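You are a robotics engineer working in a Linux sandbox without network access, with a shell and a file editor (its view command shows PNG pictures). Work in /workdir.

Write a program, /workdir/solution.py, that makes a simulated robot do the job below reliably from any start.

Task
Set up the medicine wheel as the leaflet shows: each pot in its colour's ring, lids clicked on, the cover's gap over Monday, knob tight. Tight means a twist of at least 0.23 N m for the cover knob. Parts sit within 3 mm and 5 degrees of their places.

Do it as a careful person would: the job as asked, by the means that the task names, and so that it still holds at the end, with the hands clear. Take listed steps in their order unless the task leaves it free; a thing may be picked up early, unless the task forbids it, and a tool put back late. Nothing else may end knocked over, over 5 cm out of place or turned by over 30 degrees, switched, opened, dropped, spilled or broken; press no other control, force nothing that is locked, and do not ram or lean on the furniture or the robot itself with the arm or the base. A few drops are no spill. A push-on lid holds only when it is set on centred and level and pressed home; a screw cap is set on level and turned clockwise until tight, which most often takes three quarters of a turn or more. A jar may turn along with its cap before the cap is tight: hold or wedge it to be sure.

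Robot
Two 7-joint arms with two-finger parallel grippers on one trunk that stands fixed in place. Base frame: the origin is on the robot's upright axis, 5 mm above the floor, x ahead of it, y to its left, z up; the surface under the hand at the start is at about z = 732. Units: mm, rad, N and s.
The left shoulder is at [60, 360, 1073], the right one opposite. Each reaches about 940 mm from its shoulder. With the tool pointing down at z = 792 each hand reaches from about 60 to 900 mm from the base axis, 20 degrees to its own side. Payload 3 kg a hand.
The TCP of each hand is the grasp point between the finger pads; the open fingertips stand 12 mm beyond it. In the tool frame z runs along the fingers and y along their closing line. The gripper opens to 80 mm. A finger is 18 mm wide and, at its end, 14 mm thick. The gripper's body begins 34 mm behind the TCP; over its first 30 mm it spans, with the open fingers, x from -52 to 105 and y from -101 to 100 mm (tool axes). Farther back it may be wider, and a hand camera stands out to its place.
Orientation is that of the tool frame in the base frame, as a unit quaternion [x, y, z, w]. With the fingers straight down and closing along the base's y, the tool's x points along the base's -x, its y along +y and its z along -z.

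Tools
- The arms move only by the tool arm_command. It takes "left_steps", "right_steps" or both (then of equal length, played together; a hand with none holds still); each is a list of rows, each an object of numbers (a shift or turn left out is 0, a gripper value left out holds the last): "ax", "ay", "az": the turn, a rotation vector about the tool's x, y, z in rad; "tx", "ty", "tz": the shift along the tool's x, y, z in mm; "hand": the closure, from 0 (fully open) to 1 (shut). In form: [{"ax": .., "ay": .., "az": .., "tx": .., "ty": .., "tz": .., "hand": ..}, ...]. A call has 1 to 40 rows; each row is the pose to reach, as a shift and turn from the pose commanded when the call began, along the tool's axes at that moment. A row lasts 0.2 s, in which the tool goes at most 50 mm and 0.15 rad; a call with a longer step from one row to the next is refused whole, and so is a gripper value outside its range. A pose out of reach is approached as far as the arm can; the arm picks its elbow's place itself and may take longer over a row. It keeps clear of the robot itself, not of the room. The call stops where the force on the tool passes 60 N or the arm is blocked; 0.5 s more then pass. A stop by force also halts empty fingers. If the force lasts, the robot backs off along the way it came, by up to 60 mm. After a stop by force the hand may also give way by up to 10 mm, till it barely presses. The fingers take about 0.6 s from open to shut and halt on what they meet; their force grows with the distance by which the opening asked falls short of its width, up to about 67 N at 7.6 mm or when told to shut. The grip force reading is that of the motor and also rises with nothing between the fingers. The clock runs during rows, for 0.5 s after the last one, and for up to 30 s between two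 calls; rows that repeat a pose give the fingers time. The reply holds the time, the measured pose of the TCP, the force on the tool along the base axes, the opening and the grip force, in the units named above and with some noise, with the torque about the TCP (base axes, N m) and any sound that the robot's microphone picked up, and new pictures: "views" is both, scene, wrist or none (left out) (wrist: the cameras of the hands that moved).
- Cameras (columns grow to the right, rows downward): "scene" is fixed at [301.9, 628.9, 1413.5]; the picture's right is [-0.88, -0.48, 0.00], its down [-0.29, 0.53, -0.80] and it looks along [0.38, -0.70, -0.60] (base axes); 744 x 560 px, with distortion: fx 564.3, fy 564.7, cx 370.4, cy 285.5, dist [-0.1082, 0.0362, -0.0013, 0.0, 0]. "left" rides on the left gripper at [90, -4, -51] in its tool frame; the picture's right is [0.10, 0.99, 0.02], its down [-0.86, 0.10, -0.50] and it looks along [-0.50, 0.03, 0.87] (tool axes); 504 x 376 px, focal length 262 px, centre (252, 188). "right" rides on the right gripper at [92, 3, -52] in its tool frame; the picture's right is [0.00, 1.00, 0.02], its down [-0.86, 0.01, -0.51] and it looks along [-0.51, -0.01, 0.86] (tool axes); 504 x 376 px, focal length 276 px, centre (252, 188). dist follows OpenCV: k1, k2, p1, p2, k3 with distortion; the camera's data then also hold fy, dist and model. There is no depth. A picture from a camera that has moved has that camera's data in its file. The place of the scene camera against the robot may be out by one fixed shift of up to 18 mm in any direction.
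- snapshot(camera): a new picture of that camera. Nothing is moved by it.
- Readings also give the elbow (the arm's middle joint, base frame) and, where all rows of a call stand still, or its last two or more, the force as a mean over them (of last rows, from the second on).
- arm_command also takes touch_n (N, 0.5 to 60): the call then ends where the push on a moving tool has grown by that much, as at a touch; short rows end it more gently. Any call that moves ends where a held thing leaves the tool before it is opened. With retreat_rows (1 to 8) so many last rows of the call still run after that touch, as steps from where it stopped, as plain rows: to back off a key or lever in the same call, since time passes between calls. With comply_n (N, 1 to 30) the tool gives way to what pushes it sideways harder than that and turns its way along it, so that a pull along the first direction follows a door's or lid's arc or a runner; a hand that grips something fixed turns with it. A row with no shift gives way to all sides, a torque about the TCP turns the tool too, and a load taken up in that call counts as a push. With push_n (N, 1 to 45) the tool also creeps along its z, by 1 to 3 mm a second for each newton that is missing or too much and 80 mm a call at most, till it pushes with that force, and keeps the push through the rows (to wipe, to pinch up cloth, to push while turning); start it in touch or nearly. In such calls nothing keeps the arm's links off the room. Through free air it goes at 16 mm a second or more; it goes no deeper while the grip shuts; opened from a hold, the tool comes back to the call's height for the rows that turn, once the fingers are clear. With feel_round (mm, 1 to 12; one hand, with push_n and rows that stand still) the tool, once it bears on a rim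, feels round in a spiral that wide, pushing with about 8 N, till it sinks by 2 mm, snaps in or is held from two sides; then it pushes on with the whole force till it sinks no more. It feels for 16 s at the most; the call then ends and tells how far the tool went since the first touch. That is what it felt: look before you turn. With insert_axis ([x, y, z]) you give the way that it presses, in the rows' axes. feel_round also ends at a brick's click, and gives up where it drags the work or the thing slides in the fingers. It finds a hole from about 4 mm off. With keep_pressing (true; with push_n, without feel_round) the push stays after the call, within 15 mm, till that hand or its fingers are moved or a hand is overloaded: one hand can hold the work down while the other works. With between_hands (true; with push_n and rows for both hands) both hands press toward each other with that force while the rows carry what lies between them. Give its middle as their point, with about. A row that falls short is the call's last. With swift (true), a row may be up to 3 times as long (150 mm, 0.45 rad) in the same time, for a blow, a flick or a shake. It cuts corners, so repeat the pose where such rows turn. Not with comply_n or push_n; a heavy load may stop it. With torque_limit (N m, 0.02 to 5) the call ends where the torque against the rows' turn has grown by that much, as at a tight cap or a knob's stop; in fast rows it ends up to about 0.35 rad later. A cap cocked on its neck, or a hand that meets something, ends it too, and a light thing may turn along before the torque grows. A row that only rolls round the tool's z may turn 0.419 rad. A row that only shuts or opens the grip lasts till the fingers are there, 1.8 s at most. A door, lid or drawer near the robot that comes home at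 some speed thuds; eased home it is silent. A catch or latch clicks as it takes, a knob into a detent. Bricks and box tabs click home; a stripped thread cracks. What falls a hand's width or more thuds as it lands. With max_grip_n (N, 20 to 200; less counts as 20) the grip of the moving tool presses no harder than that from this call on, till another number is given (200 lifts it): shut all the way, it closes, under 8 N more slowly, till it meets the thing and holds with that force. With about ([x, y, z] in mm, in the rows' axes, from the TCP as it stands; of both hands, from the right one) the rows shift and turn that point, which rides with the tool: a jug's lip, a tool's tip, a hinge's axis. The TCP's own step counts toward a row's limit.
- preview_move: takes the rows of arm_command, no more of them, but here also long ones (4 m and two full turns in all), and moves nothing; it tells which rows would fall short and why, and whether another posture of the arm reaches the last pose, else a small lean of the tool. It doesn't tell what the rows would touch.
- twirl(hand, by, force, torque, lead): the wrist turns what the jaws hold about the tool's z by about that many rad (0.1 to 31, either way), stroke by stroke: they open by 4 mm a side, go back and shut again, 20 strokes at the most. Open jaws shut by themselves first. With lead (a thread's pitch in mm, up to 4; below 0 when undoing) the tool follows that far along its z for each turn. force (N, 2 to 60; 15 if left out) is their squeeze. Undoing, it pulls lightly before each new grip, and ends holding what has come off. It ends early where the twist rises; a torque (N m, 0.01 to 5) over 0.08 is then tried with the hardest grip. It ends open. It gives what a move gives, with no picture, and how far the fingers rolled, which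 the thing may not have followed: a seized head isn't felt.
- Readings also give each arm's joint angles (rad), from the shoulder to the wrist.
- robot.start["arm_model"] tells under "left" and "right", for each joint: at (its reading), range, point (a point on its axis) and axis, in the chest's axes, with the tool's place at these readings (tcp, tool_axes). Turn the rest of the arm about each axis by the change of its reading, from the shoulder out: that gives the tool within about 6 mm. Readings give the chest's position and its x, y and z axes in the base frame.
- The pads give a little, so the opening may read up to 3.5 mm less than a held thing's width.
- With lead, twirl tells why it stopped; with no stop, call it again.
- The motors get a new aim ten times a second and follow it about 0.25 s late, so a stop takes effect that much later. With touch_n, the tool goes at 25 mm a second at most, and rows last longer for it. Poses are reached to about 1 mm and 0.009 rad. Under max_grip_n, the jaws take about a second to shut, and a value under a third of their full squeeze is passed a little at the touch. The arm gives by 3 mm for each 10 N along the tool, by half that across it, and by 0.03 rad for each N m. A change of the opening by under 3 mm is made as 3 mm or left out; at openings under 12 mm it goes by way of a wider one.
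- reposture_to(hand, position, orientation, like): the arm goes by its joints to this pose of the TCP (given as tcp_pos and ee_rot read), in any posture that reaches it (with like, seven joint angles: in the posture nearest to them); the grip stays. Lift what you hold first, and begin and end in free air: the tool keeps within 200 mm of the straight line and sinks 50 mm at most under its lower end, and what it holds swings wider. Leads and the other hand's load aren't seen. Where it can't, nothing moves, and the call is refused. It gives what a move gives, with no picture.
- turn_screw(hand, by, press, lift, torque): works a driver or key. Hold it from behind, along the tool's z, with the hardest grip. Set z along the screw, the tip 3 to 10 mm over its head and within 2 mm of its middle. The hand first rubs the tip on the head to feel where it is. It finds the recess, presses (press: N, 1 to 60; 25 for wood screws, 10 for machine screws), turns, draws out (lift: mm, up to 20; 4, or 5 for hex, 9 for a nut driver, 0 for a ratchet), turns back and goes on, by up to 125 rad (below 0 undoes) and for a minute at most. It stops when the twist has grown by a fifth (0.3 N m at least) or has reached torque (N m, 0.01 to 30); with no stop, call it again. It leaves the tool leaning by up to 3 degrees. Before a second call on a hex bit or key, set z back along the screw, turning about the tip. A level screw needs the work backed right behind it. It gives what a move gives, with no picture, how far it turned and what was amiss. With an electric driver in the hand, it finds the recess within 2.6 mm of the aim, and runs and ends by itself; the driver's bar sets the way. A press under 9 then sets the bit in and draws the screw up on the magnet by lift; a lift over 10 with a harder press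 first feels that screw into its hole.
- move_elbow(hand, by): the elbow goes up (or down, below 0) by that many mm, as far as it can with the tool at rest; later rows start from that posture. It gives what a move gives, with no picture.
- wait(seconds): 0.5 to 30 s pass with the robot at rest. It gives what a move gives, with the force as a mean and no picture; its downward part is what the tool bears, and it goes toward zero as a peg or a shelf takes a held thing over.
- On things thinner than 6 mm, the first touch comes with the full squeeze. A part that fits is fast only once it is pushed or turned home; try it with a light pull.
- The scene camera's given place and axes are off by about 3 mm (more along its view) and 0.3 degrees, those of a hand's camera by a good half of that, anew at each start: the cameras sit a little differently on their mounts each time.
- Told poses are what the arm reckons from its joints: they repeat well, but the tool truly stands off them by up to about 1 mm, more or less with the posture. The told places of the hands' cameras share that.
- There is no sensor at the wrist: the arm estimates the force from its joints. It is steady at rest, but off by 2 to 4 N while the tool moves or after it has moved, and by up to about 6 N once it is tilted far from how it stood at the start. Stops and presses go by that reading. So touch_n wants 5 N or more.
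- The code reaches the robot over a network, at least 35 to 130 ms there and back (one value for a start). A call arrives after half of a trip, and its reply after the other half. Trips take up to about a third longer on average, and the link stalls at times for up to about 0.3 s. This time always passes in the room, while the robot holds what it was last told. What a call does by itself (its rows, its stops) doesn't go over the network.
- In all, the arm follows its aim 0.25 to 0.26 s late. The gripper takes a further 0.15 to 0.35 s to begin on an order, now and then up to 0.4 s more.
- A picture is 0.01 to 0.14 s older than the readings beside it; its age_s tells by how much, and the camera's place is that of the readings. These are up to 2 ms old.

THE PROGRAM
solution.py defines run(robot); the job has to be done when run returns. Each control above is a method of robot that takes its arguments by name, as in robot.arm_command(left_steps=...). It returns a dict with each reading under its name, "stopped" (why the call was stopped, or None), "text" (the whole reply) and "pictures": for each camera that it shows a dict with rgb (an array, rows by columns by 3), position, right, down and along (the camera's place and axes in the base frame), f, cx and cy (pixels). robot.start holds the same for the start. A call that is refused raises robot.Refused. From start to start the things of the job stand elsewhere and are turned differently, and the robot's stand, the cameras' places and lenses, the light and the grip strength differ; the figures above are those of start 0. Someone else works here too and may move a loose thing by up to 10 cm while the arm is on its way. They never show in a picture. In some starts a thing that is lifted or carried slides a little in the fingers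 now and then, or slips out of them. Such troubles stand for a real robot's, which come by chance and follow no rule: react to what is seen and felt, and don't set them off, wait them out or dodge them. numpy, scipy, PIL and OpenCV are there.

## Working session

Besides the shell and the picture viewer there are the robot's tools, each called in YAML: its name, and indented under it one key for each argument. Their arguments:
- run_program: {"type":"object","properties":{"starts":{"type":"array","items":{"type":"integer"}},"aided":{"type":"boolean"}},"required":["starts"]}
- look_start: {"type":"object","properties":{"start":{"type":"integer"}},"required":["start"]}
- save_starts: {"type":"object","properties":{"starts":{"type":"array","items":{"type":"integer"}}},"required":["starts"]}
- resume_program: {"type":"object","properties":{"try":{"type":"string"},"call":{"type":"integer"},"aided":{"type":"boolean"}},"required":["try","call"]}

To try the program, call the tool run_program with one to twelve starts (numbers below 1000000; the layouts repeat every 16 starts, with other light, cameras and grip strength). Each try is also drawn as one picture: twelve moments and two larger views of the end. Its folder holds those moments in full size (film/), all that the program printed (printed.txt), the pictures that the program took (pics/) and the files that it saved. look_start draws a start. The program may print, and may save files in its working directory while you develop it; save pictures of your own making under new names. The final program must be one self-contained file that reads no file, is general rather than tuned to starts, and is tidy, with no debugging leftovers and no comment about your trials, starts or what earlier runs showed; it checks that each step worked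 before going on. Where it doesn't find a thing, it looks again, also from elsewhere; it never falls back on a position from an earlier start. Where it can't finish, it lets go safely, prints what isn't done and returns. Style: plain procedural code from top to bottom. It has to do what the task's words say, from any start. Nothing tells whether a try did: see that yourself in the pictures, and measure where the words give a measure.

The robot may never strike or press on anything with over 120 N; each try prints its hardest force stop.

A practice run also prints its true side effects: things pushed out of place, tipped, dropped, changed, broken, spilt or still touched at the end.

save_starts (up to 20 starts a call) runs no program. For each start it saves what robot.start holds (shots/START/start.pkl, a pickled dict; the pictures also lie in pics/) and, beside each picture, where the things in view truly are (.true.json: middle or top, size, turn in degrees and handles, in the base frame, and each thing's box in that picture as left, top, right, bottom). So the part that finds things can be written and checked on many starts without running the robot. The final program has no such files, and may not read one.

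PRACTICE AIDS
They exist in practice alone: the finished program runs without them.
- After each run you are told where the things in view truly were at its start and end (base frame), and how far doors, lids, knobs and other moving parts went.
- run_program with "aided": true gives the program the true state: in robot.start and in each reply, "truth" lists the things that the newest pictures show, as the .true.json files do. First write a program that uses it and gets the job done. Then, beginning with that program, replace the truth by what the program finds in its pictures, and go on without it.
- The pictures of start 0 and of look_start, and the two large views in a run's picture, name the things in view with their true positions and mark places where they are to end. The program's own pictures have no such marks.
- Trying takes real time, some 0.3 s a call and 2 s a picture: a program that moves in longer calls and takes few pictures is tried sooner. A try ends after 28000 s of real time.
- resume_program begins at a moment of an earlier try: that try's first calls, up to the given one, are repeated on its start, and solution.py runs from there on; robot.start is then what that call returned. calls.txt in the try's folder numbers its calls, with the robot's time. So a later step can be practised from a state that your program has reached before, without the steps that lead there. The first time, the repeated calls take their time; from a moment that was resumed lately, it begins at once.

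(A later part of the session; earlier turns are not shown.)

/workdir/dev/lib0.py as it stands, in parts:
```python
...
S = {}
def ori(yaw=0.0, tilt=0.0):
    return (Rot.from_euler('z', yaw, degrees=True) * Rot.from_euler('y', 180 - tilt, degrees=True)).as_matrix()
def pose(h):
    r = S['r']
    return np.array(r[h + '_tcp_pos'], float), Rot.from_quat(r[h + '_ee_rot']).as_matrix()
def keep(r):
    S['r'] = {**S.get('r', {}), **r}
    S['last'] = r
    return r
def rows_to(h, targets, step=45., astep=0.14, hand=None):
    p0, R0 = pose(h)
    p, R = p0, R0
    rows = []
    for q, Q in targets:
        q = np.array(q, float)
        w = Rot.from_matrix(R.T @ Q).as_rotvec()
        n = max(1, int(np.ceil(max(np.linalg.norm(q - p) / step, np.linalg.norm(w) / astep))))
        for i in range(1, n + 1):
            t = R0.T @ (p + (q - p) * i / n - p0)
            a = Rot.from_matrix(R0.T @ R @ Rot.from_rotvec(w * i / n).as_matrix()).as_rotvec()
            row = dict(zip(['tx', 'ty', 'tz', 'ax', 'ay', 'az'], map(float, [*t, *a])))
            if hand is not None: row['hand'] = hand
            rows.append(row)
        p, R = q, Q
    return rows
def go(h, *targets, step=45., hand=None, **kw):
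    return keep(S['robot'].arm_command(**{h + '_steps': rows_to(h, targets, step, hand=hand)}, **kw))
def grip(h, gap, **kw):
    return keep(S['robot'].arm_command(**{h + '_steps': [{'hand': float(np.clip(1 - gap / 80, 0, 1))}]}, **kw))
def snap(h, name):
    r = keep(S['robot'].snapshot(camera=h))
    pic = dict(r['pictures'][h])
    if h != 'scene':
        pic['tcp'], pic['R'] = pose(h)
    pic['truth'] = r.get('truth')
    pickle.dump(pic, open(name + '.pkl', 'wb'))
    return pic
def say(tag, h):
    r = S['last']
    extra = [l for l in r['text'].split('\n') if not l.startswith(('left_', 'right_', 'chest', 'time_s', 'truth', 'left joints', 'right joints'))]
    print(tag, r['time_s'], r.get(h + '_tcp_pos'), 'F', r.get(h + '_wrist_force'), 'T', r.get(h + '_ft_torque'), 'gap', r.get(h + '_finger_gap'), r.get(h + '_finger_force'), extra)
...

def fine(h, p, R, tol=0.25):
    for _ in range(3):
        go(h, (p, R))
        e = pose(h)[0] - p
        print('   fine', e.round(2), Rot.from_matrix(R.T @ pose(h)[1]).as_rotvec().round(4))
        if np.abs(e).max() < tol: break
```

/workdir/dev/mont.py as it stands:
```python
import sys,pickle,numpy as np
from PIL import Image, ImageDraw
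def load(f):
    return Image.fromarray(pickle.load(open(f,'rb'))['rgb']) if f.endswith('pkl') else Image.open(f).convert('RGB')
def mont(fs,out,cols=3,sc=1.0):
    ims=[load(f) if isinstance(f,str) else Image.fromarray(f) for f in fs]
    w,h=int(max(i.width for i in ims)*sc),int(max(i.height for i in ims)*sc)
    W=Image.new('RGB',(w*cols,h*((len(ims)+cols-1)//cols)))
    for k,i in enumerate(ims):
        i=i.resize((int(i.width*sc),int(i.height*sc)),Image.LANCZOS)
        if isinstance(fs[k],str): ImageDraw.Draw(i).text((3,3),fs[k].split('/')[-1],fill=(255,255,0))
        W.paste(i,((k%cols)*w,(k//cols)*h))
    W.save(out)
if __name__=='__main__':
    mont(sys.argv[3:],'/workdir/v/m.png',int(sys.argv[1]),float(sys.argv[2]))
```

View /workdir/v/m.png

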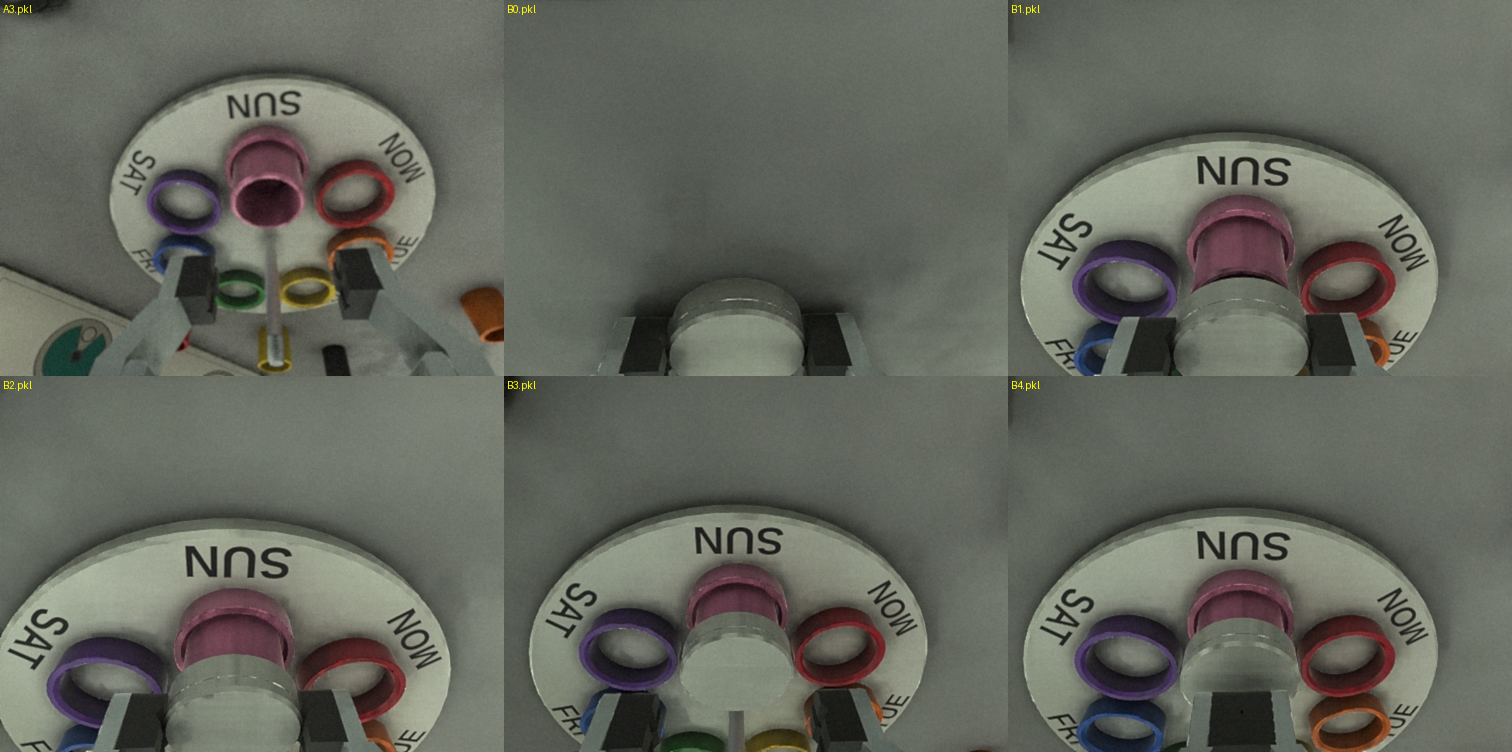

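run_program:
  starts: [13]
  aided: true

```text
start 13: the program ran to its end; ended at 128 s after 133 calls; force stops 0; side effects: none; picture: runs/004_start13/film.png
truly, at the start (base frame, mm): medicine wheel base middle [596.0, 22.0, 769.0], turned -92.0 degrees; red pot middle [741.0, 48.0, 741.0], turned 124.0 degrees; orange pot middle [523.0, 227.0, 741.0], turned -78.0 degrees; yellow pot middle [706.0, 149.0, 741.0], turned -132.0 degrees; green pot middle [437.0, 234.0, 741.0], turned -13.0 degrees; blue pot middle [726.0, 344.0, 741.0], turned 109.0 degrees; purple pot middle [417.0, 27.0, 741.0], turned 111.0 degrees; pink pot middle [616.0, 205.0, 741.0], turned 37.0 degrees; centre sleeve middle [684.0, 231.0, 744.0], turned 22.0 degrees; slotted cover middle [740.0, -252.0, 732.0], turned -34.0 degrees; thick washer middle [555.0, -397.0, 728.0], turned -117.0 degrees; pot lid middle [353.0, -179.0, 729.0], turned -138.0 degrees; pot lid middle [454.0, -136.0, 729.0], turned -162.0 degrees; pot lid middle [312.0, -276.0, 729.0], turned 91.0 degrees; pot lid middle [572.0, -299.0, 729.0], turned 88.0 degrees; pot lid middle [466.0, -272.0, 729.0], turned 80.0 degrees
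truly, at the end (base frame, mm): medicine wheel base middle [597.0, 22.0, 769.0], turned -92.0 degrees; red pot middle [741.0, 48.0, 741.0], turned 124.0 degrees; orange pot middle [523.0, 227.0, 741.0], turned -78.0 degrees; yellow pot middle [706.0, 149.0, 741.0], turned -132.0 degrees; purple pot middle [417.0, 27.0, 741.0], turned 111.0 degrees; pink pot middle [557.0, -25.0, 754.0], turned 88.0 degrees; centre sleeve middle [684.0, 231.0, 744.0], turned 22.0 degrees; slotted cover middle [740.0, -252.0, 732.0], turned -34.0 degrees; thick washer middle [555.0, -397.0, 728.0], turned -117.0 degrees; pot lid middle [353.0, -179.0, 729.0], turned -138.0 degrees; pot lid middle [454.0, -136.0, 729.0], turned -162.0 degrees; pot lid middle [312.0, -276.0, 729.0], turned 91.0 degrees; pot lid middle [572.0, -299.0, 729.0], turned 88.0 degrees; pot lid middle [537.0, -212.0, 729.0], turned 96.0 degrees; cover knob middle [565.0, -154.0, 733.0], turned -91.0 degrees; talc middle [673.0, -493.0, 835.0], turned -60.0 degrees
 gap 38.0 25.7 []
step 98.8 [557.2, -23.5, 778.8] F [-2.9, -0.4, 16.1] T [0.0, -0.1, -0.11] gap 38.0 25.4 []
step 99.5 [557.3, -23.4, 778.8] F [-4.3, -1.4, 18.4] T [0.0, -0.09, -0.12] gap 38.0 25.1 []
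step 100.3 [557.3, -23.4, 778.7] F [-5.1, -1.9, 20.5] T [-0.01, -0.08, -0.12] gap 38.0 25.5 []
step 101.1 [557.4, -23.4, 778.7] F [-4.8, -0.4, 21.9] T [0.09, -0.09, -0.08] gap 38.0 25.4 []
step 101.9 [557.4, -23.4, 778.6] F [-5.7, -1.1, 24.4] T [0.09, -0.07, -0.08] gap 38.0 25.5 []
open 104.3 [557.2, -23.5, 779.2] F [-1.3, 1.4, -0.5] T [-0.01, -0.11, 0.02] gap 46.0 0.1 []
shut 107.8 [554.9, -25.4, 801.4] F [-0.9, 1.3, -0.6] T [0.06, -0.14, -0.16] gap 0.0 9.2 []
   fine [-0.35  0.12 -0.3 ] [-0.0008  0.0018 -0.001 ]
   fine [ 0.65 -0.18  0.  ] [-0.0008  0.0018 -0.001 ]
   fine [-0.45  0.32  0.1 ] [-0.0008  0.0018 -0.001 ]
press 110.9 [555.6, -24.0, 792.7] F [0.8, 1.1, -0.5] T [-0.07, 0.25, -0.16] gap 0.0 9.4 []
press 111.7 [555.6, -23.9, 790.7] F [0.8, 0.5, 0.0] T [-0.01, 0.03, -0.2] gap 0.0 9.1 []
press 112.5 [555.7, -24.1, 789.4] F [0.4, 0.5, -0.2] T [-0.12, 0.01, -0.18] gap 0.0 9.4 []
press 113.2 [555.9, -23.9, 788.8] F [-0.3, 0.1, 2.9] T [0.14, -0.16, -0.23] gap 0.0 9.6 []
press 114.0 [556.0, -23.9, 788.7] F [-0.9, -0.5, 4.9] T [0.13, -0.14, -0.24] gap 0.0 9.1 []
press 114.8 [556.2, -23.9, 788.5] F [-2.4, -1.5, 9.2] T [0.1, -0.11, -0.24] gap 0.0 9.3 []
press 115.6 [556.3, -23.9, 788.5] F [-3.5, -2.1, 11.4] T [0.08, -0.1, -0.26] gap 0.0 9.4 []
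press 116.3 [556.3, -23.9, 788.4] F [-4.5, -2.7, 13.9] T [0.06, -0.08, -0.25] gap 0.0 9.0 []
press 117.1 [556.2, -23.8, 788.3] F [-4.1, -3.4, 17.3] T [0.06, -0.07, -0.26] gap 0.0 9.1 []
press 117.9 [556.1, -23.9, 788.1] F [-5.0, -4.4, 19.7] T [0.07, -0.07, -0.24] gap 0.0 9.5 []
press 118.7 [556.2, -24.0, 788.0] F [-7.4, -3.6, 24.1] T [0.08, -0.01, -0.21] gap 0.0 9.3 []
press 119.4 [556.2, -23.9, 788.0] F [-7.2, -6.0, 26.0] T [0.04, -0.01, -0.24] gap 0.0 9.2 []
press 120.2 [556.3, -24.0, 787.9] F [-8.9, -4.7, 28.2] T [0.05, 0.02, -0.22] gap 0.0 9.1 []
press 121.0 [556.2, -24.0, 787.8] F [-8.5, -5.9, 31.8] T [0.05, 0.02, -0.23] gap 0.0 9.2 []
press 121.8 [556.2, -24.0, 787.8] F [-9.3, -6.4, 34.2] T [0.03, 0.03, -0.23] gap 0.0 9.2 []
press 122.5 [556.2, -23.9, 787.7] F [-10.7, -7.4, 38.3] T [0.0, 0.05, -0.23] gap 0.0 9.6 []
press 123.3 [556.2, -23.9, 787.6] F [-11.8, -8.2, 40.8] T [-0.01, 0.06, -0.24] gap 0.0 9.3 []
press 124.1 [556.2, -23.9, 786.8] F [-12.2, -8.7, 43.3] T [-0.07, 0.14, -0.15] gap 0.0 9.5 ['heard: snap']
```

```bash
cd /workdir; cd $(ls -d runs/* | tail -1); pwd; cut -c1-200 printed.txt | grep -v fine; python3 ../../dev/mont.py 3 1 A3.pkl B?.pkl
```

```text
/workdir/runs/004_start13
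zero [599.5, -100.2, 900.1] [-0.001, 1.0, 0.0, 0.0] [0.3, 1.5, -0.6]
zero [599.6, -100.2, 900.2] [0.0, 1.0, 0.0, 0.0] [0.2, 1.5, -0.7]
zero [599.5, -100.2, 900.1] [-0.001, 1.0, 0.0, 0.0] [0.3, 1.5, -0.6]
zero [599.5, -100.2, 900.1] [-0.001, 1.0, 0.0, 0.0] [0.3, 1.5, -0.6]
x+.3 [599.8, -100.5, 899.7] [0.0, 1.0, -0.001, 0.0] [-0.6, 1.4, -0.7]
x+.3 [599.7, -100.2, 900.0] [0.0, 1.0, 0.0, 0.0] [-0.5, 1.4, -0.7]
x+.3 [600.8, -100.3, 900.0] [0.0, 1.0, 0.0, 0.0] [-0.7, 1.4, -0.9]
x+.3 [600.8, -100.3, 899.9] [0.0, 1.0, 0.0, 0.0] [-0.7, 1.3, -0.9]
x+.3 [600.8, -100.3, 900.0] [0.0, 1.0, 0.0, 0.0] [-0.8, 1.3, -0.9]
x+.3 [601.9, -99.9, 900.3] [0.0, 1.0, -0.001, 0.0] [-0.4, 1.0, -0.4]
x+.3 [601.8, -100.0, 900.4] [0.0, 1.0, 0.0, 0.0] [-0.2, 1.1, -0.4]
x+.3 [601.8, -100.0, 900.4] [0.0, 1.0, 0.0, 0.0] [-0.2, 1.2, -0.5]
x+.3 [602.8, -100.3, 900.6] [0.0, 1.0, 0.0, 0.0] [-0.1, 1.1, -0.6]
x+.3 [602.6, -100.3, 900.5] [0.0, 1.0, 0.0, 0.0] [-0.1, 1.1, -0.7]
x-.3 [602.6, -100.3, 900.5] [0.0, 1.0, 0.0, 0.0] [-0.1, 1.1, -0.6]
x-.3 [602.6, -100.3, 900.5] [0.0, 1.0, 0.0, 0.0] [-0.2, 1.1, -0.7]
x-.3 [601.6, -99.9, 900.2] [0.0, 1.0, 0.0, 0.0] [0.5, 1.5, -0.1]
x-.3 [601.7, -99.9, 900.3] [0.0, 1.0, 0.0, 0.0] [0.6, 1.5, 0.0]
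x-.3 [601.7, -99.9, 900.3] [0.0, 1.0, 0.0, 0.0] [0.5, 1.4, -0.1]
x-.3 [601.7, -99.9, 900.3] [0.0, 1.0, 0.0, 0.0] [0.5, 1.5, -0.1]
x-.3 [600.5, -99.6, 900.3] [-0.001, 1.0, 0.0, 0.0] [0.4, 1.2, 0.2]
x-.3 [600.6, -99.7, 900.3] [0.0, 1.0, 0.0, 0.0] [0.3, 1.3, 0.2]
x-.3 [600.6, -99.7, 900.3] [0.0, 1.0, 0.0, 0.0] [0.4, 1.3, 0.1]
x-.3 [600.1, -100.3, 900.0] [0.0, 1.0, 0.0, 0.0] [0.2, 1.1, -0.3]
updown [600.1, -100.2, 900.3] [0.0, 1.0, 0.0, 0.0] [0.4, 0.8, -0.7]
updown [600.1, -100.1, 899.8] [0.0, 1.0, -0.001, 0.0] [-1.2, 0.8, -0.8]
updown [600.0, -100.1, 900.3] [0.0, 1.0, 0.0, 0.0] [-0.2, 0.7, 0.6]
updown [599.9, -100.1, 900.2] [0.0, 1.0, 0.0, 0.0] [0.0, 0.5, 0.4]
downup [599.8, -100.4, 899.7] [-0.001, 1.0, -0.001, 0.0] [-0.5, 1.2, -1.7]
downup [599.9, -100.4, 899.5] [0.0, 1.0, -0.001, 0.0] [-0.1, 0.6, -1.0]
lr [599.6, -99.9, 900.3] [-0.001, 1.0, 0.0, 0.0] [-0.2, 1.3, 0.2]
lr [599.2, -100.3, 899.9] [-0.001, 1.0, 0.0, 0.0] [0.1, 1.4, -0.8]
rl [599.3, -100.5, 900.2] [0.0, 1.0, -0.001, 0.0] [-0.3, 0.1, -1.1]
rl [599.6, -100.8, 899.6] [0.0, 1.0, -0.001, 0.0] [-0.5, 0.3, -0.8]
down5 [599.9, -100.1, 894.8] [0.0, 1.0, 0.0, 0.0] [-0.5, 0.6, 0.2]
down5 [599.8, -100.1, 889.8] [0.0, 1.0, 0.0, 0.0] [0.0, 0.7, 0.3]
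down5 [599.9, -100.0, 884.9] [0.0, 1.0, -0.001, 0.0] [0.1, 0.8, 1.0]
down5 [599.9, -99.9, 879.8] [0.0, 1.0, 0.0, 0.0] [0.2, 0.4, 1.0]
hold [599.9, -99.9, 880.0] [0.0, 1.0, 0.0, 0.0] [0.1, 0.4, 1.1]
hold [599.9, -99.9, 879.9] [0.0, 1.0, 0.0, 0.0] [0.1, 0.4, 1.1]
down 46.1 [616.0, 204.0, 754.1] F [-0.3, 0.7, 0.2] T [-0.16, 0.04, -0.16] gap 56.0 0.0 []
grip 48.2 [615.9, 204.0, 754.2] F [-0.8, -0.3, 0.0] T [-0.11, -0.04, -0.1] gap 33.0 25.7 []
up 49.5 [616.0, 205.1, 853.1] F [-0.2, 0.7, -1.6] T [-0.1, -0.12, -0.13] gap 33.0 24.7 []
over 51.5 [557.0, -24.1, 853.5] F [-0.7, 0.2, -0.7] T [0.0, 0.0, -0.21] gap 33.0 25.5 []
pre 54.0 [555.4, -24.6, 788.8] F [-1.4, 1.1, -1.1] T [-0.12, -0.18, 0.02] gap 33.0 25.6 []
in 57.5 [556.5, -24.5, 767.5] F [0.6, 0.0, -0.1] T [-0.15, 0.19, 0.08] gap 33.0 25.4 ["stopped in row 14 (left hand): the force on the tool changed by as much as was asked; the commanded pose now lies
step 58.3 [556.6, -24.4, 767.5] F [-0.3, -2.0, 2.0] T [-0.2, 0.25, 0.09] gap 33.0 25.5 []
step 59.1 [556.6, -24.4, 767.4] F [-1.3, 0.1, 6.3] T [-0.2, 0.33, 0.1] gap 33.0 25.6 []
step 59.9 [556.7, -24.5, 767.4] F [-3.3, 1.4, 9.4] T [-0.18, 0.26, 0.07] gap 33.0 25.2 []
step 60.7 [556.7, -24.6, 767.4] F [-2.1, 1.0, 11.1] T [-0.1, 0.39, 0.1] gap 33.0 25.5 []
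step 61.4 [556.7, -24.6, 767.4] F [-3.2, 0.0, 12.6] T [-0.03, 0.25, 0.09] gap 33.0 25.4 []
step 62.2 [556.7, -24.6, 767.4] F [-3.9, 1.0, 18.0] T [-0.02, 0.29, 0.01] gap 33.0 24.9 []
open 64.0 [556.6, -24.3, 767.3] F [-0.9, -0.1, 0.3] T [-0.08, 0.0, 0.03] gap 42.0 0.0 []
table 75.6 [465.8, -271.8, 735.8] F [-1.3, 1.8, 0.3] T [-0.13, -0.32, -0.18] gap 56.0 0.0 ["stopped in row 11 (right hand): the force on the tool changed by as much as was asked; the commanded pose no
down 77.9 [466.0, -272.0, 737.9] F [-0.8, 2.1, -0.7] T [-0.18, -0.13, -0.27] gap 56.0 0.1 []
grip 79.7 [466.0, -272.1, 737.9] F [-0.9, 2.1, -0.6] T [-0.18, -0.13, -0.26] gap 38.0 25.6 []
up 81.7 [467.1, -271.4, 853.7] F [-0.3, 0.6, -0.6] T [0.19, -0.13, -0.29] gap 38.0 25.6 []
over 83.7 [554.4, -23.3, 853.3] F [-0.7, -0.2, -2.0] T [0.12, -0.19, -0.26] gap 38.0 25.4 []
pre 86.2 [555.4, -24.8, 793.3] F [0.7, 0.9, -2.0] T [-0.02, -0.04, -0.18] gap 38.0 25.5 []
step 87.1 [555.9, -24.7, 786.2] F [0.6, 0.5, -0.6] T [0.13, -0.01, -0.13] gap 38.0 25.7 []
step 87.9 [555.7, -24.9, 784.9] F [0.4, 0.7, -0.8] T [0.14, -0.02, -0.1] gap 38.0 25.4 []
step 88.6 [555.9, -24.7, 784.2] F [0.4, 1.2, 0.4] T [0.02, -0.15, -0.02] gap 38.0 25.2 []
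step 89.4 [556.0, -24.6, 784.0] F [0.6, 1.1, 1.6] T [0.01, -0.2, 0.0] gap 38.0 25.4 []
step 90.2 [556.5, -24.2, 783.5] F [0.5, 1.5, 2.9] T [0.01, -0.18, 0.02] gap 38.0 25.0 []
step 91.0 [556.0, -24.9, 781.0] F [-0.4, 1.4, -0.7] T [-0.07, -0.11, 0.01] gap 38.0 25.4 []
step 91.8 [556.0, -24.8, 779.7] F [-1.1, 1.0, -0.3] T [0.01, -0.22, -0.12] gap 38.0 25.8 []
step 92.5 [556.1, -24.7, 779.4] F [-1.2, 1.1, 1.3] T [0.05, -0.2, -0.12] gap 38.0 24.8 []
step 93.3 [556.1, -24.7, 779.3] F [-1.4, 1.2, 2.3] T [0.04, -0.21, -0.12] gap 38.0 25.6 []
step 94.1 [556.3, -24.6, 779.2] F [-1.6, 0.8, 4.3] T [0.04, -0.16, -0.12] gap 38.0 25.7 []
step 94.9 [556.6, -24.4, 779.0] F [-2.0, 0.6, 6.6] T [0.02, -0.14, -0.12] gap 38.0 25.4 []
step 95.7 [556.6, -24.1, 778.9] F [-1.5, 0.0, 8.3] T [0.0, -0.16, -0.11] gap 38.0 25.4 []
step 96.5 [556.6, -24.0, 778.9] F [-1.3, 0.8, 9.9] T [0.02, -0.15, -0.12] gap 38.0 25.2 []
step 97.2 [556.6, -23.9, 778.8] F [-1.8, 0.4, 11.9] T [0.01, -0.13, -0.12] gap 38.0 25.5 []
step 98.0 [556.9, -23.8, 778.9] F [-2.4, 0.0, 14.0] T [0.0, -0.12, -0.11] gap 38.0 25.7 []
step 98.8 [557.2, -23.5, 778.8] F [-2.9, -0.4, 16.1] T [0.0, -0.1, -0.11] gap 38.0 25.4 []
step 99.5 [557.3, -23.4, 778.8] F [-4.3, -1.4, 18.4] T [0.0, -0.09, -0.12] gap 38.0 25.1 []
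step 100.3 [557.3, -23.4, 778.7] F [-5.1, -1.9, 20.5] T [-0.01, -0.08, -0.12] gap 38.0 25.5 []
step 101.1 [557.4, -23.4, 778.7] F [-4.8, -0.4, 21.9] T [0.09, -0.09, -0.08] gap 38.0 25.4 []
step 101.9 [557.4, -23.4, 778.6] F [-5.7, -1.1, 24.4] T [0.09, -0.07, -0.08] gap 38.0 25.5 []
open 104.3 [557.2, -23.5, 779.2] F [-1.3, 1.4, -0.5] T [-0.01, -0.11, 0.02] gap 46.0 0.1 []
shut 107.8 [554.9, -25.4, 801.4] F [-0.9, 1.3, -0.6] T [0.06, -0.14, -0.16] gap 0.0 9.2 []
press 110.9 [555.6, -24.0, 792.7] F [0.8, 1.1, -0.5] T [-0.07, 0.25, -0.16] gap 0.0 9.4 []
press 111.7 [555.6, -23.9, 790.7] F [0.8, 0.5, 0.0] T [-0.01, 0.03, -0.2] gap 0.0 9.1 []
press 112.5 [555.7, -24.1, 789.4] F [0.4, 0.5, -0.2] T [-0.12, 0.01, -0.18] gap 0.0 9.4 []
press 113.2 [555.9, -23.9, 788.8] F [-0.3, 0.1, 2.9] T [0.14, -0.16, -0.23] gap 0.0 9.6 []
press 114.0 [556.0, -23.9, 788.7] F [-0.9, -0.5, 4.9] T [0.13, -0.14, -0.24] gap 0.0 9.1 []
press 114.8 [556.2, -23.9, 788.5] F [-2.4, -1.5, 9.2] T [0.1, -0.11, -0.24] gap 0.0 9.3 []
press 115.6 [556.3, -23.9, 788.5] F [-3.5, -2.1, 11.4] T [0.08, -0.1, -0.26] gap 0.0 9.4 []
press 116.3 [556.3, -23.9, 788.4] F [-4.5, -2.7, 13.9] T [0.06, -0.08, -0.25] gap 0.0 9.0 []
press 117.1 [556.2, -23.8, 788.3] F [-4.1, -3.4, 17.3] T [0.06, -0.07, -0.26] gap 0.0 9.1 []
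press 117.9 [556.1, -23.9, 788.1] F [-5.0, -4.4, 19.7] T [0.07, -0.07, -0.24] gap 0.0 9.5 []
press 118.7 [556.2, -24.0, 788.0] F [-7.4, -3.6, 24.1] T [0.08, -0.01, -0.21] gap 0.0 9.3 []
press 119.4 [556.2, -23.9, 788.0] F [-7.2, -6.0, 26.0] T [0.04, -0.01, -0.24] gap 0.0 9.2 []
press 120.2 [556.3, -24.0, 787.9] F [-8.9, -4.7, 28.2] T [0.05, 0.02, -0.22] gap 0.0 9.1 []
press 121.0 [556.2, -24.0, 787.8] F [-8.5, -5.9, 31.8] T [0.05, 0.02, -0.23] gap 0.0 9.2 []
press 121.8 [556.2, -24.0, 787.8] F [-9.3, -6.4, 34.2] T [0.03, 0.03, -0.23] gap 0.0 9.2 []
press 122.5 [556.2, -23.9, 787.7] F [-10.7, -7.4, 38.3] T [0.0, 0.05, -0.23] gap 0.0 9.6 []
press 123.3 [556.2, -23.9, 787.6] F [-11.8, -8.2, 40.8] T [-0.01, 0.06, -0.24] gap 0.0 9.3 []
press 124.1 [556.2, -23.9, 786.8] F [-12.2, -8.7, 43.3] T [-0.07, 0.14, -0.15] gap 0.0 9.5 ['heard: snap']
```

```bash
cd /workdir; python3 - <<'E'
s=open('dev/lib0.py').read()
s=s.replace("    p0, R0 = pose(h)\n","    p0, R0 = S.get(h) or pose(h)\n")
a=s.index("def go("); b=s.index("def grip")
s=s[:a]+'''def go(h, *targets, step=45., hand=None, **kw):
    r = keep(S['robot'].arm_command(**{h + '_steps': rows_to(h, targets, step, hand=hand)}, **kw))
    p, R = np.array(targets[-1][0], float), targets[-1][1]
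    q, Q = pose(h)
    a = 1. if r['stopped'] or kw or np.linalg.norm(q - p) > 3 else .5
    S[h] = p + a * (q - p), R @ Rot.from_rotvec(a * Rot.from_matrix(R.T @ Q).as_rotvec()).as_matrix()
    return r
LOG = open('log.txt', 'w')
import builtins
def print(*a): builtins.print(*a, file=LOG, flush=True)
'''+s[b:]
s=s[:s.index("def fine")]+'''def fine(h, p, R):
    p = np.array(p, float)
    go(h, (p + [0, 0, 10], R)); go(h, (p + [0, 0, 5], R)); go(h, (p, R))
'''
open('dev/lib0.py','w').write(s)
E
cat > dev/e3.py <<'E'
def run(robot):
    S['robot'] = robot; keep(robot.start)
    z = 723.7
    B = np.array([596.2, 22.4])
    def tr(*names):
        print([(t['name'], t['centre'], t['size'], t['yaw'], t['tilt'], t['foot_top_z']) for t in S['last']['truth'] if any(n in t['name'] for n in names)])
    def put(h, P, zg, y0, y1, tag, gap, off=(0, 0), rel=True):
        go(h, ([*P, z + 90], ori(y0)), hand=0.3)
        fine(h, [*P, z + zg], ori(y0)); grip(h, 0, max_grip_n=30); say('grip', h)
        go(h, ([*P, z + zg + 120], ori(y0)), ([*B, z + zg + 120], ori(y1)))
        Q = B + off
        fine(h, [*Q, z + zg + 97], ori(y1)); say('pre', h); snap(h, tag + '0'); tr(tag)
        go(h, ([*Q, z + zg + 78], ori(y1)), step=1.5, touch_n=6); say('touch', h)
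        if pose(h)[0][2] > z + zg + 87 and rel:
            keep(robot.arm_command(**{h + '_steps': [{'tz': 0}] * 5}, push_n=8, feel_round=4)); say('feel', h); S[h] = None
        if rel:
            p = pose(h)[0]
            go(h, ([*p[:2], max(z + 59, p[2] - 50)], ori(y1)), step=2, touch_n=6); say('touch2', h)
            grip(h, gap); go(h, ([*B, z + 140], ori(y1))); snap(h, tag + '1'); tr(tag, 'base')
    go('right', ([480, -330, 950], ori()))
    put('left', [684., 231], 42, 0, 0, 'sleeve', 40)
    go('left', ([500, 330, 950], ori()))
    put('right', [740., -252], 19, 58, 0, 'cover', 44)
    put('right', [555., -397], 13.5, 0, 0, 'washer', 36, (1.5, 0))
    h = 'right'
    put(h, [565., -154], 15, 0, 120, 'knob', 36, rel=False)
    for i in range(9):
        keep(robot.arm_command(right_steps=[{'az': .14 * k} for k in (1, 2, 3)], push_n=8, torque_limit=0.4)); say('turn', h)
    snap(h, 'knob1'); tr('knob', 'cover', 'washer', 'base')
    for i in range(6):
        keep(robot.twirl(hand=h, by=3.0, force=30, torque=0.35, lead=1.5)); say('twirl', h)
        snap(h, 'knob2'); tr('knob', 'cover', 'washer', 'base')
    S[h] = None
    go(h, ([*B, z + 150], pose(h)[1])); snap(h, 'knob3')
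E
cat dev/lib0.py dev/e3.py > solution.py
```

```text
(no output)
```

run_program:
  starts: [13]
  aided: true

```text
start 13: the program ran to its end; ended at 235 s after 84 calls; force stops 0; side effects: none; picture: runs/005_start13/film.png
truly, at the start (base frame, mm): medicine wheel base middle [596.0, 22.0, 769.0], turned -92.0 degrees; red pot middle [741.0, 48.0, 741.0], turned 124.0 degrees; orange pot middle [523.0, 227.0, 741.0], turned -78.0 degrees; yellow pot middle [706.0, 149.0, 741.0], turned -132.0 degrees; green pot middle [437.0, 234.0, 741.0], turned -13.0 degrees; blue pot middle [726.0, 344.0, 741.0], turned 109.0 degrees; purple pot middle [417.0, 27.0, 741.0], turned 111.0 degrees; pink pot middle [616.0, 205.0, 741.0], turned 37.0 degrees; centre sleeve middle [684.0, 231.0, 744.0], turned 22.0 degrees; slotted cover middle [740.0, -252.0, 732.0], turned -34.0 degrees; thick washer middle [555.0, -397.0, 728.0], turned -117.0 degrees; pot lid middle [353.0, -179.0, 729.0], turned -138.0 degrees; pot lid middle [454.0, -136.0, 729.0], turned -162.0 degrees; pot lid middle [312.0, -276.0, 729.0], turned 91.0 degrees; pot lid middle [572.0, -299.0, 729.0], turned 88.0 degrees; pot lid middle [466.0, -272.0, 729.0], turned 80.0 degrees
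truly, at the end (base frame, mm): medicine wheel base middle [597.0, 20.0, 769.0], turned -93.0 degrees; red pot middle [741.0, 48.0, 741.0], turned 124.0 degrees; orange pot middle [523.0, 227.0, 741.0], turned -78.0 degrees; yellow pot middle [706.0, 149.0, 741.0], turned -132.0 degrees; green pot middle [437.0, 234.0, 741.0], turned -13.0 degrees; blue pot middle [726.0, 344.0, 741.0], turned 109.0 degrees; purple pot middle [417.0, 27.0, 741.0], turned 111.0 degrees; pink pot middle [616.0, 205.0, 741.0], turned 37.0 degrees; centre sleeve middle [597.0, 20.0, 758.0], turned 21.0 degrees; slotted cover middle [601.0, 20.0, 787.0], turned -93.0 degrees; thick washer middle [597.0, 20.0, 799.0], turned -116.0 degrees; pot lid middle [353.0, -179.0, 729.0], turned -138.0 degrees; pot lid middle [454.0, -136.0, 729.0], turned -162.0 degrees; pot lid middle [312.0, -276.0, 729.0], turned 91.0 degrees; pot lid middle [572.0, -299.0, 729.0], turned 88.0 degrees; pot lid middle [466.0, -272.0, 729.0], turned 80.0 degrees
```

```bash
cd /workdir; cd $(ls -d runs/* | tail -1); pwd; sed 's/the force on the tool changed by as much.*//; s/\.0\b//g' log.txt | cut -c1-420; python3 ../../dev/mont.py 3 1 sleeve?.pkl cover?.pkl washer?.pkl knob[023].pkl
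```

```text
/workdir/runs/005_start13
grip 8.9 [684.3, 230.7, 765.9] F [0.2, 0.2, -0.3] T [-0.05, 0.06, -0.09] gap 25.2 26.2 []
pre 13.6 [596, 22.2, 862.3] F [-0.5, 0.4, 0.3] T [-0.02, -0.06, -0.13] gap 25.2 25.5 []
[('centre sleeve', [596, 22, 841], [28, 28, 41], 22, 0, [820, 861])]
touch 16.8 [596.4, 22.2, 843.9] F [-0.5, -0.6, 0.2] T [0.05, 0.05, -0.1] gap 25.2 26.3 []
touch2 22.4 [596.3, 22.4, 794.1] F [-0.1, -0.3, 0.4] T [-0.14, 0.18, -0.09] gap 25.2 26.1 []
[('medicine wheel base', [596, 22, 769], [209, 209, 91], -92, 0, [724, 814]), ('centre sleeve', [596, 22, 758], [28, 28, 41], 23, 0, [737, 778])]
grip 34.4 [739.9, -252, 742.4] F [1.5, -0.3, -0.9] T [0.05, -0.12, -0.15] gap 33.2 30.9 []
pre 39.5 [595.8, 22.6, 840.1] F [-0.2, 0.8, -1.5] T [-0.14, -0.03, -0.05] gap 33.2 30.6 []
[('slotted cover', [597, 22, 830], [169, 161, 17], -92, 0, [821, 839])]
touch 41.6 [596.4, 22.7, 832.8] F [0.3, 1.4, 0.2] T [-0.01, -0.07, -0.34] gap 33.2 30.3 ["stopped in row 7 (right hand): 
feel 46.9 [599.6, 23.3, 796.7] F [-0.8, 0.7, 0.3] T [-0.16, -0.11, -0.18] gap 33.2 30.9 ['the right tool went since the first touch: [3, 0.3, -36.2]', 'stopped in row 5 (right hand): it sank and bears again, or is held from two sides; the commanded pose is now the measured one']
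touch2 48.1 [599.6, 23.3, 796.7] F [-0.7, 0.7, 0.2] T [-0.13, -0.17, -0.17] gap 33.2 30.9 ["stopped in row 3 (right hand): 
[('medicine wheel base', [596, 22, 769], [209, 209, 91], -92, 0, [724, 814]), ('slotted cover', [600, 22, 787], [169, 161, 17], -92, 0, [778, 795])]
grip 58.2 [555.8, -397, 737.2] F [-0.3, 1.4, 1.8] T [-0.14, -0.22, -0.08] gap 23.5 30.5 []
pre 63.6 [597, 22.4, 834.4] F [0.1, 0.6, -0.1] T [0.08, -0.1, -0.22] gap 23.5 30.8 []
[('thick washer', [597, 22, 825], [26, 26, 8], -117, 0, [821, 829])]
touch 66 [597.3, 22.9, 826.5] F [-0.2, 1.7, -0.5] T [-0.04, -0.17, -0.07] gap 23.2 30 ["stopped in row 9 (right hand): 
feel 69.5 [596.7, 23, 809] F [-0.4, 0.9, 0.5] T [0.04, -0.19, -0.17] gap 23.2 28.8 ['the right tool went since the first touch: [-0.4, -0.4, -17]', 'stopped in row 5 (right hand): it sank and bears again, or is held from two sides; the commanded pose is now the measured one']
touch2 70.8 [596.8, 23.1, 809] F [-0.4, 0.9, 0.2] T [0.12, -0.21, -0.23] gap 23.2 29.8 ["stopped in row 3 (right hand): 
[('medicine wheel base', [596, 22, 769], [209, 209, 91], -92, 0, [724, 814]), ('thick washer', [597, 22, 799], [26, 26, 8], -115, 0, [795, 803])]
grip 79.3 [564.7, -154.6, 738.6] F [0.3, 1.5, -1.3] T [-0.09, -0.19, -0.27] gap 35 30.1 []
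pre 86 [595.8, 22, 835.8] F [-0.1, 0.3, -1.1] T [0.01, -0.02, -0.23] gap 35 30.5 []
[]
touch 88.7 [596.6, 22.6, 825.2] F [-0.8, 0.4, -0.6] T [0, -0.07, -0.09] gap 35 30 ["stopped in row 10 (right hand): 
turn 89.8 [596.6, 22.6, 825] F [-3.3, -1.9, 7.7] T [-0.06, -0.05, -0.18] gap 35 30.4 []
turn 91 [596.6, 22.6, 824.9] F [-2.3, 0.6, 5.9] T [-0.07, -0.02, -0.05] gap 35 30.2 []
turn 92.2 [596.6, 22.6, 824.7] F [-2.3, -2.9, 8.3] T [0.09, 0, -0.19] gap 35 30.9 []
turn 93.4 [596.5, 22.6, 824.3] F [-2.7, -0.3, 5.9] T [-0.03, -0.18, -0.25] gap 35 30.5 []
turn 94.5 [596.5, 22.6, 824.1] F [-3.2, -0.5, 7] T [-0.13, -0.39, -0.13] gap 35 30.4 []
turn 95.7 [596.5, 22.5, 824] F [-2.7, -1.7, 8.3] T [-0.02, -0.01, -0.16] gap 35 30.6 []
turn 96.9 [596.5, 22.5, 823.8] F [-4, -1.7, 8.7] T [0.02, -0.18, -0.11] gap 35 30.3 []
turn 98 [596.5, 22.4, 824.1] F [-2.8, -1, 5.6] T [-0.15, -0.04, -0.08] gap 35 30 []
turn 99.2 [596.4, 22.4, 824] F [-3.7, -1.9, 6] T [0.07, -0.02, -0.13] gap 35 31.4 []
[('medicine wheel base', [597, 22, 769], [209, 209, 91], -92, 0, [724, 814]), ('slotted cover', [601, 22, 787], [169, 161, 17], -92, 0, [778, 795]), ('thick washer', [597, 22, 799], [26, 26, 8], -115, 0, [795, 803])]
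twirl 126.1 [596.8, 22.5, 822.6] F [0, 0.9, -1] T [-0.02, 0.11, -0.15] gap 54 0 ['fingers rolled: 3.002', 'strokes: 3']
[('medicine wheel base', [597, 22, 769], [209, 209, 91], -92, 0, [724, 814]), ('slotted cover', [601, 22, 787], [169, 161, 17], -92, 0, [778, 795]), ('thick washer', [597, 22, 799], [26, 26, 8], -115, 0, [795, 803])]
twirl 144.1 [597, 22, 821.8] F [0.8, 1.7, -1.5] T [-0.28, -0.14, -0.15] gap 52.5 0 ['fingers rolled: 3.002', 'strokes: 3']
[('medicine wheel base', [598, 21, 769], [209, 209, 91], -92, 0, [724, 814]), ('slotted cover', [602, 21, 787], [169, 161, 17], -92, 0, [778, 795]), ('thick washer', [598, 21, 799], [26, 26, 8], -115, 0, [795, 803])]
twirl 161.6 [597.4, 21.4, 821.1] F [-0.2, 0.6, -1.8] T [-0.05, -0.11, -0.25] gap 52 0 ['fingers rolled: 3.002', 'strokes: 2']
[('medicine wheel base', [598, 20, 769], [209, 209, 91], -93, 0, [724, 814]), ('slotted cover', [602, 20, 787], [169, 161, 17], -93, 0, [778, 795]), ('thick washer', [598, 20, 799], [26, 26, 8], -115, 0, [795, 803])]
twirl 188.8 [597.9, 20.9, 820] F [0.9, 0.6, -0.9] T [-0.09, -0.01, 0.06] gap 53.5 0 ['fingers rolled: 3.002', 'strokes: 3']
[('medicine wheel base', [598, 20, 769], [209, 209, 91], -93, 0, [724, 814]), ('slotted cover', [602, 20, 787], [169, 161, 17], -93, 0, [778, 795]), ('thick washer', [598, 20, 799], [26, 26, 8], -115, 0, [795, 803])]
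twirl 207.1 [596.5, 21.6, 818.6] F [1, -0.5, -0.4] T [0.16, -0.01, -0.22] gap 52 0 ['fingers rolled: 3.002', 'strokes: 3']
[('medicine wheel base', [598, 20, 769], [209, 209, 91], -93, 0, [724, 814]), ('slotted cover', [602, 20, 787], [169, 161, 17], -93, 0, [778, 795]), ('thick washer', [598, 20, 799], [26, 26, 8], -116, 0, [795, 803])]
twirl 233.5 [597, 20.4, 818.1] F [-0.5, -0.3, -1.5] T [0.24, -0.02, -0.17] gap 53.5 0.2 ['fingers rolled: 3.002', 'strokes: 3']
[('medicine wheel base', [597, 20, 769], [209, 209, 91], -93, 0, [724, 814]), ('slotted cover', [601, 20, 787], [169, 161, 17], -93, 0, [778, 795]), ('thick washer', [597, 20, 799], [26, 26, 8], -116, 0, [795, 803])]
```

View /workdir/v/m.png

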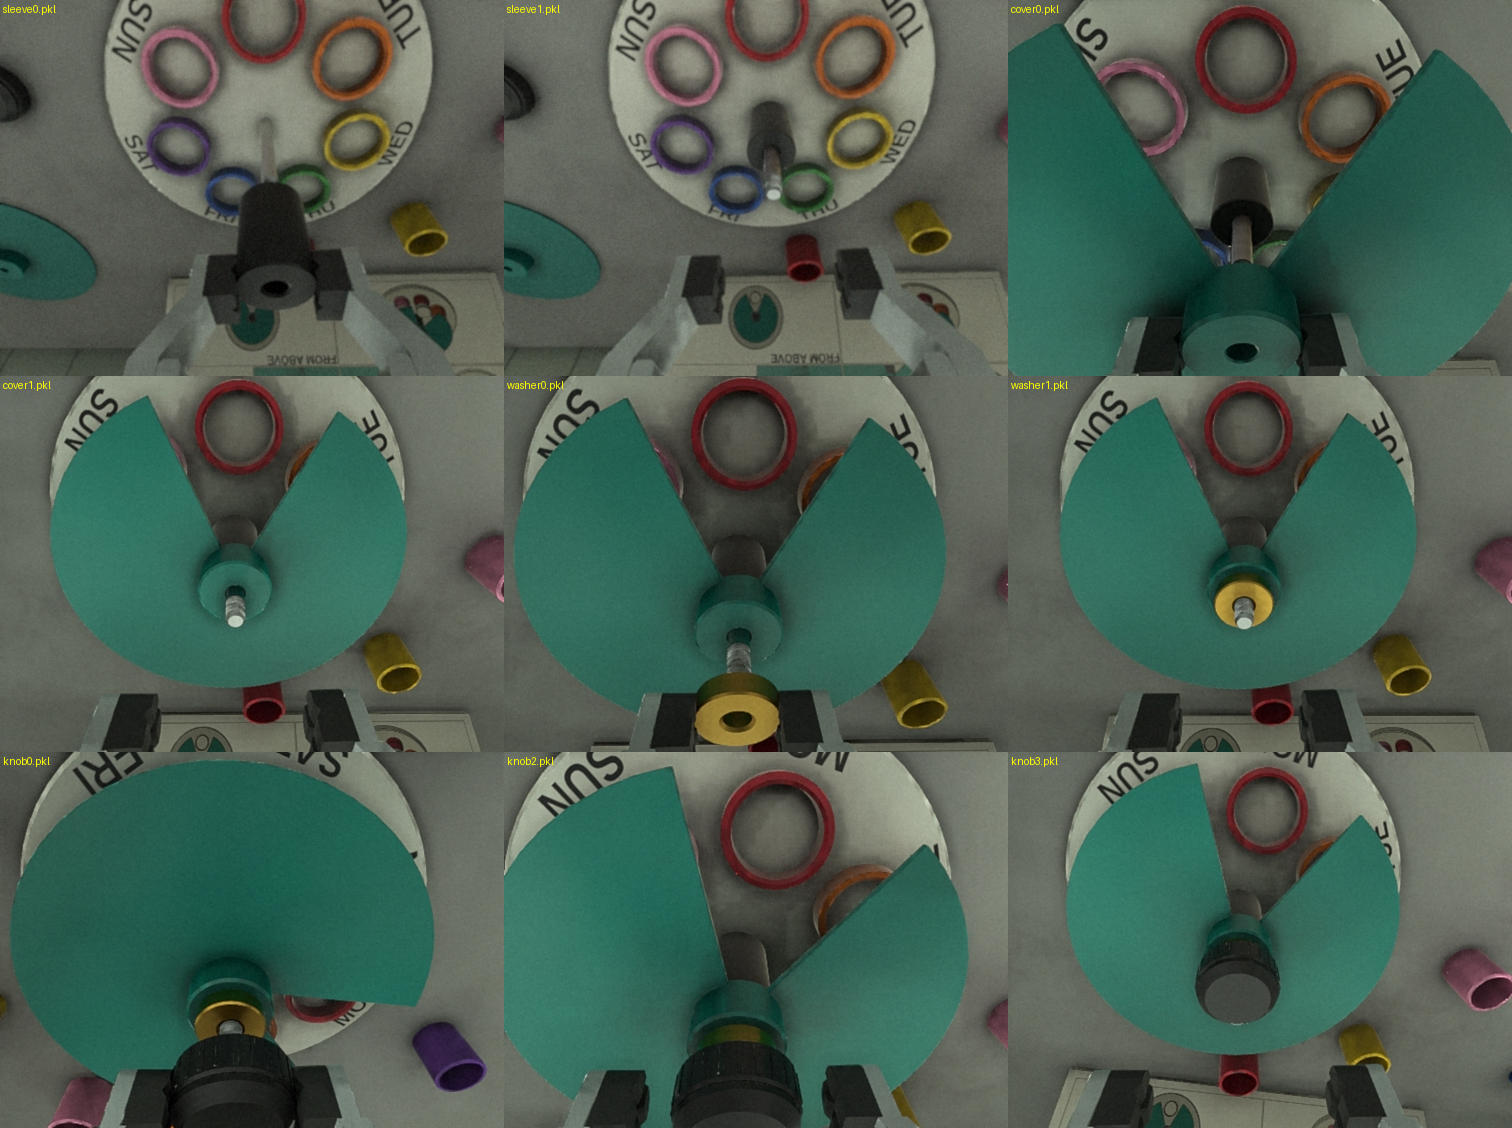

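```bash
cd /workdir; tail -4 runs/005_start13/calls.txt | cut -c1-150
cat > dev/e4.py <<'E'
def run(robot):
    S['robot'] = robot; keep(robot.wait(seconds=0.5))
    h = 'right'
    def tr(*names):
        print([(t['name'], t['centre'], t['yaw'], t['tilt']) for t in S['last']['truth'] if any(n in t['name'] for n in names)])
    p = pose(h)[0]
    for k in range(4):
        p = pose(h)[0]; S[h] = None
        go(h, (p, ori(40)), (p, ori(150)))
        grip(h, 0, max_grip_n=60); say('grip', h)
        for i in range(3):
            r = keep(robot.arm_command(right_steps=[{'az': .14 * k} for k in range(1, 10)], push_n=15, torque_limit=0.5)); say('turn', h)
            tr('knob', 'cover', 'washer', 'base')
            if r['stopped']: break
        if r['stopped']:
            for i in range(8):
                keep(robot.arm_command(right_steps=[{'az': .03}])); say('more', h); tr('knob', 'cover', 'washer', 'base')
        grip(h, 50); say('open', h)
        if r['stopped']: break
    keep(robot.twirl(hand=h, by=1.0, force=30, torque=0.35, lead=1.5)); say('twirl', h); tr('knob', 'cover', 'washer', 'base')
    snap(h, 'knob3')
E
cat dev/lib0.py dev/e4.py > solution.py
```

```text
81 233.5 s twirl
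82 233.6 s snapshot
83 234.5 s arm_command
84 234.6 s snapshot
```

resume_program:
  try: "005_start13"
  call: 81
  aided: true

```text
start 13: the program ran to its end; ended at 316 s after 27 calls; force stops 0; side effects: the hand isn't clear of week washer; picture: runs/006_start13/film.png
truly, at the start (base frame, mm): medicine wheel base middle [596.0, 22.0, 769.0], turned -92.0 degrees; red pot middle [741.0, 48.0, 741.0], turned 124.0 degrees; orange pot middle [523.0, 227.0, 741.0], turned -78.0 degrees; yellow pot middle [706.0, 149.0, 741.0], turned -132.0 degrees; green pot middle [437.0, 234.0, 741.0], turned -13.0 degrees; blue pot middle [726.0, 344.0, 741.0], turned 109.0 degrees; purple pot middle [417.0, 27.0, 741.0], turned 111.0 degrees; pink pot middle [616.0, 205.0, 741.0], turned 37.0 degrees; centre sleeve middle [684.0, 231.0, 744.0], turned 22.0 degrees; slotted cover middle [740.0, -252.0, 732.0], turned -34.0 degrees; thick washer middle [555.0, -397.0, 728.0], turned -117.0 degrees; pot lid middle [353.0, -179.0, 729.0], turned -138.0 degrees; pot lid middle [454.0, -136.0, 729.0], turned -162.0 degrees; pot lid middle [312.0, -276.0, 729.0], turned 91.0 degrees; pot lid middle [572.0, -299.0, 729.0], turned 88.0 degrees; pot lid middle [466.0, -272.0, 729.0], turned 80.0 degrees
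truly, at the end (base frame, mm): medicine wheel base middle [598.0, 20.0, 769.0], turned -93.0 degrees; red pot middle [741.0, 48.0, 741.0], turned 124.0 degrees; orange pot middle [523.0, 227.0, 741.0], turned -78.0 degrees; yellow pot middle [706.0, 149.0, 741.0], turned -132.0 degrees; green pot middle [437.0, 234.0, 741.0], turned -13.0 degrees; blue pot middle [726.0, 344.0, 741.0], turned 109.0 degrees; purple pot middle [417.0, 27.0, 741.0], turned 111.0 degrees; pink pot middle [616.0, 205.0, 741.0], turned 37.0 degrees; centre sleeve middle [597.0, 20.0, 758.0], turned -134.0 degrees; slotted cover middle [597.0, 24.0, 787.0], turned 10.0 degrees; thick washer middle [598.0, 20.0, 799.0], turned -13.0 degrees; pot lid middle [353.0, -179.0, 729.0], turned -138.0 degrees; pot lid middle [454.0, -136.0, 729.0], turned -162.0 degrees; pot lid middle [312.0, -276.0, 729.0], turned 91.0 degrees; pot lid middle [572.0, -299.0, 729.0], turned 88.0 degrees; pot lid middle [466.0, -272.0, 729.0], turned 80.0 degrees
```

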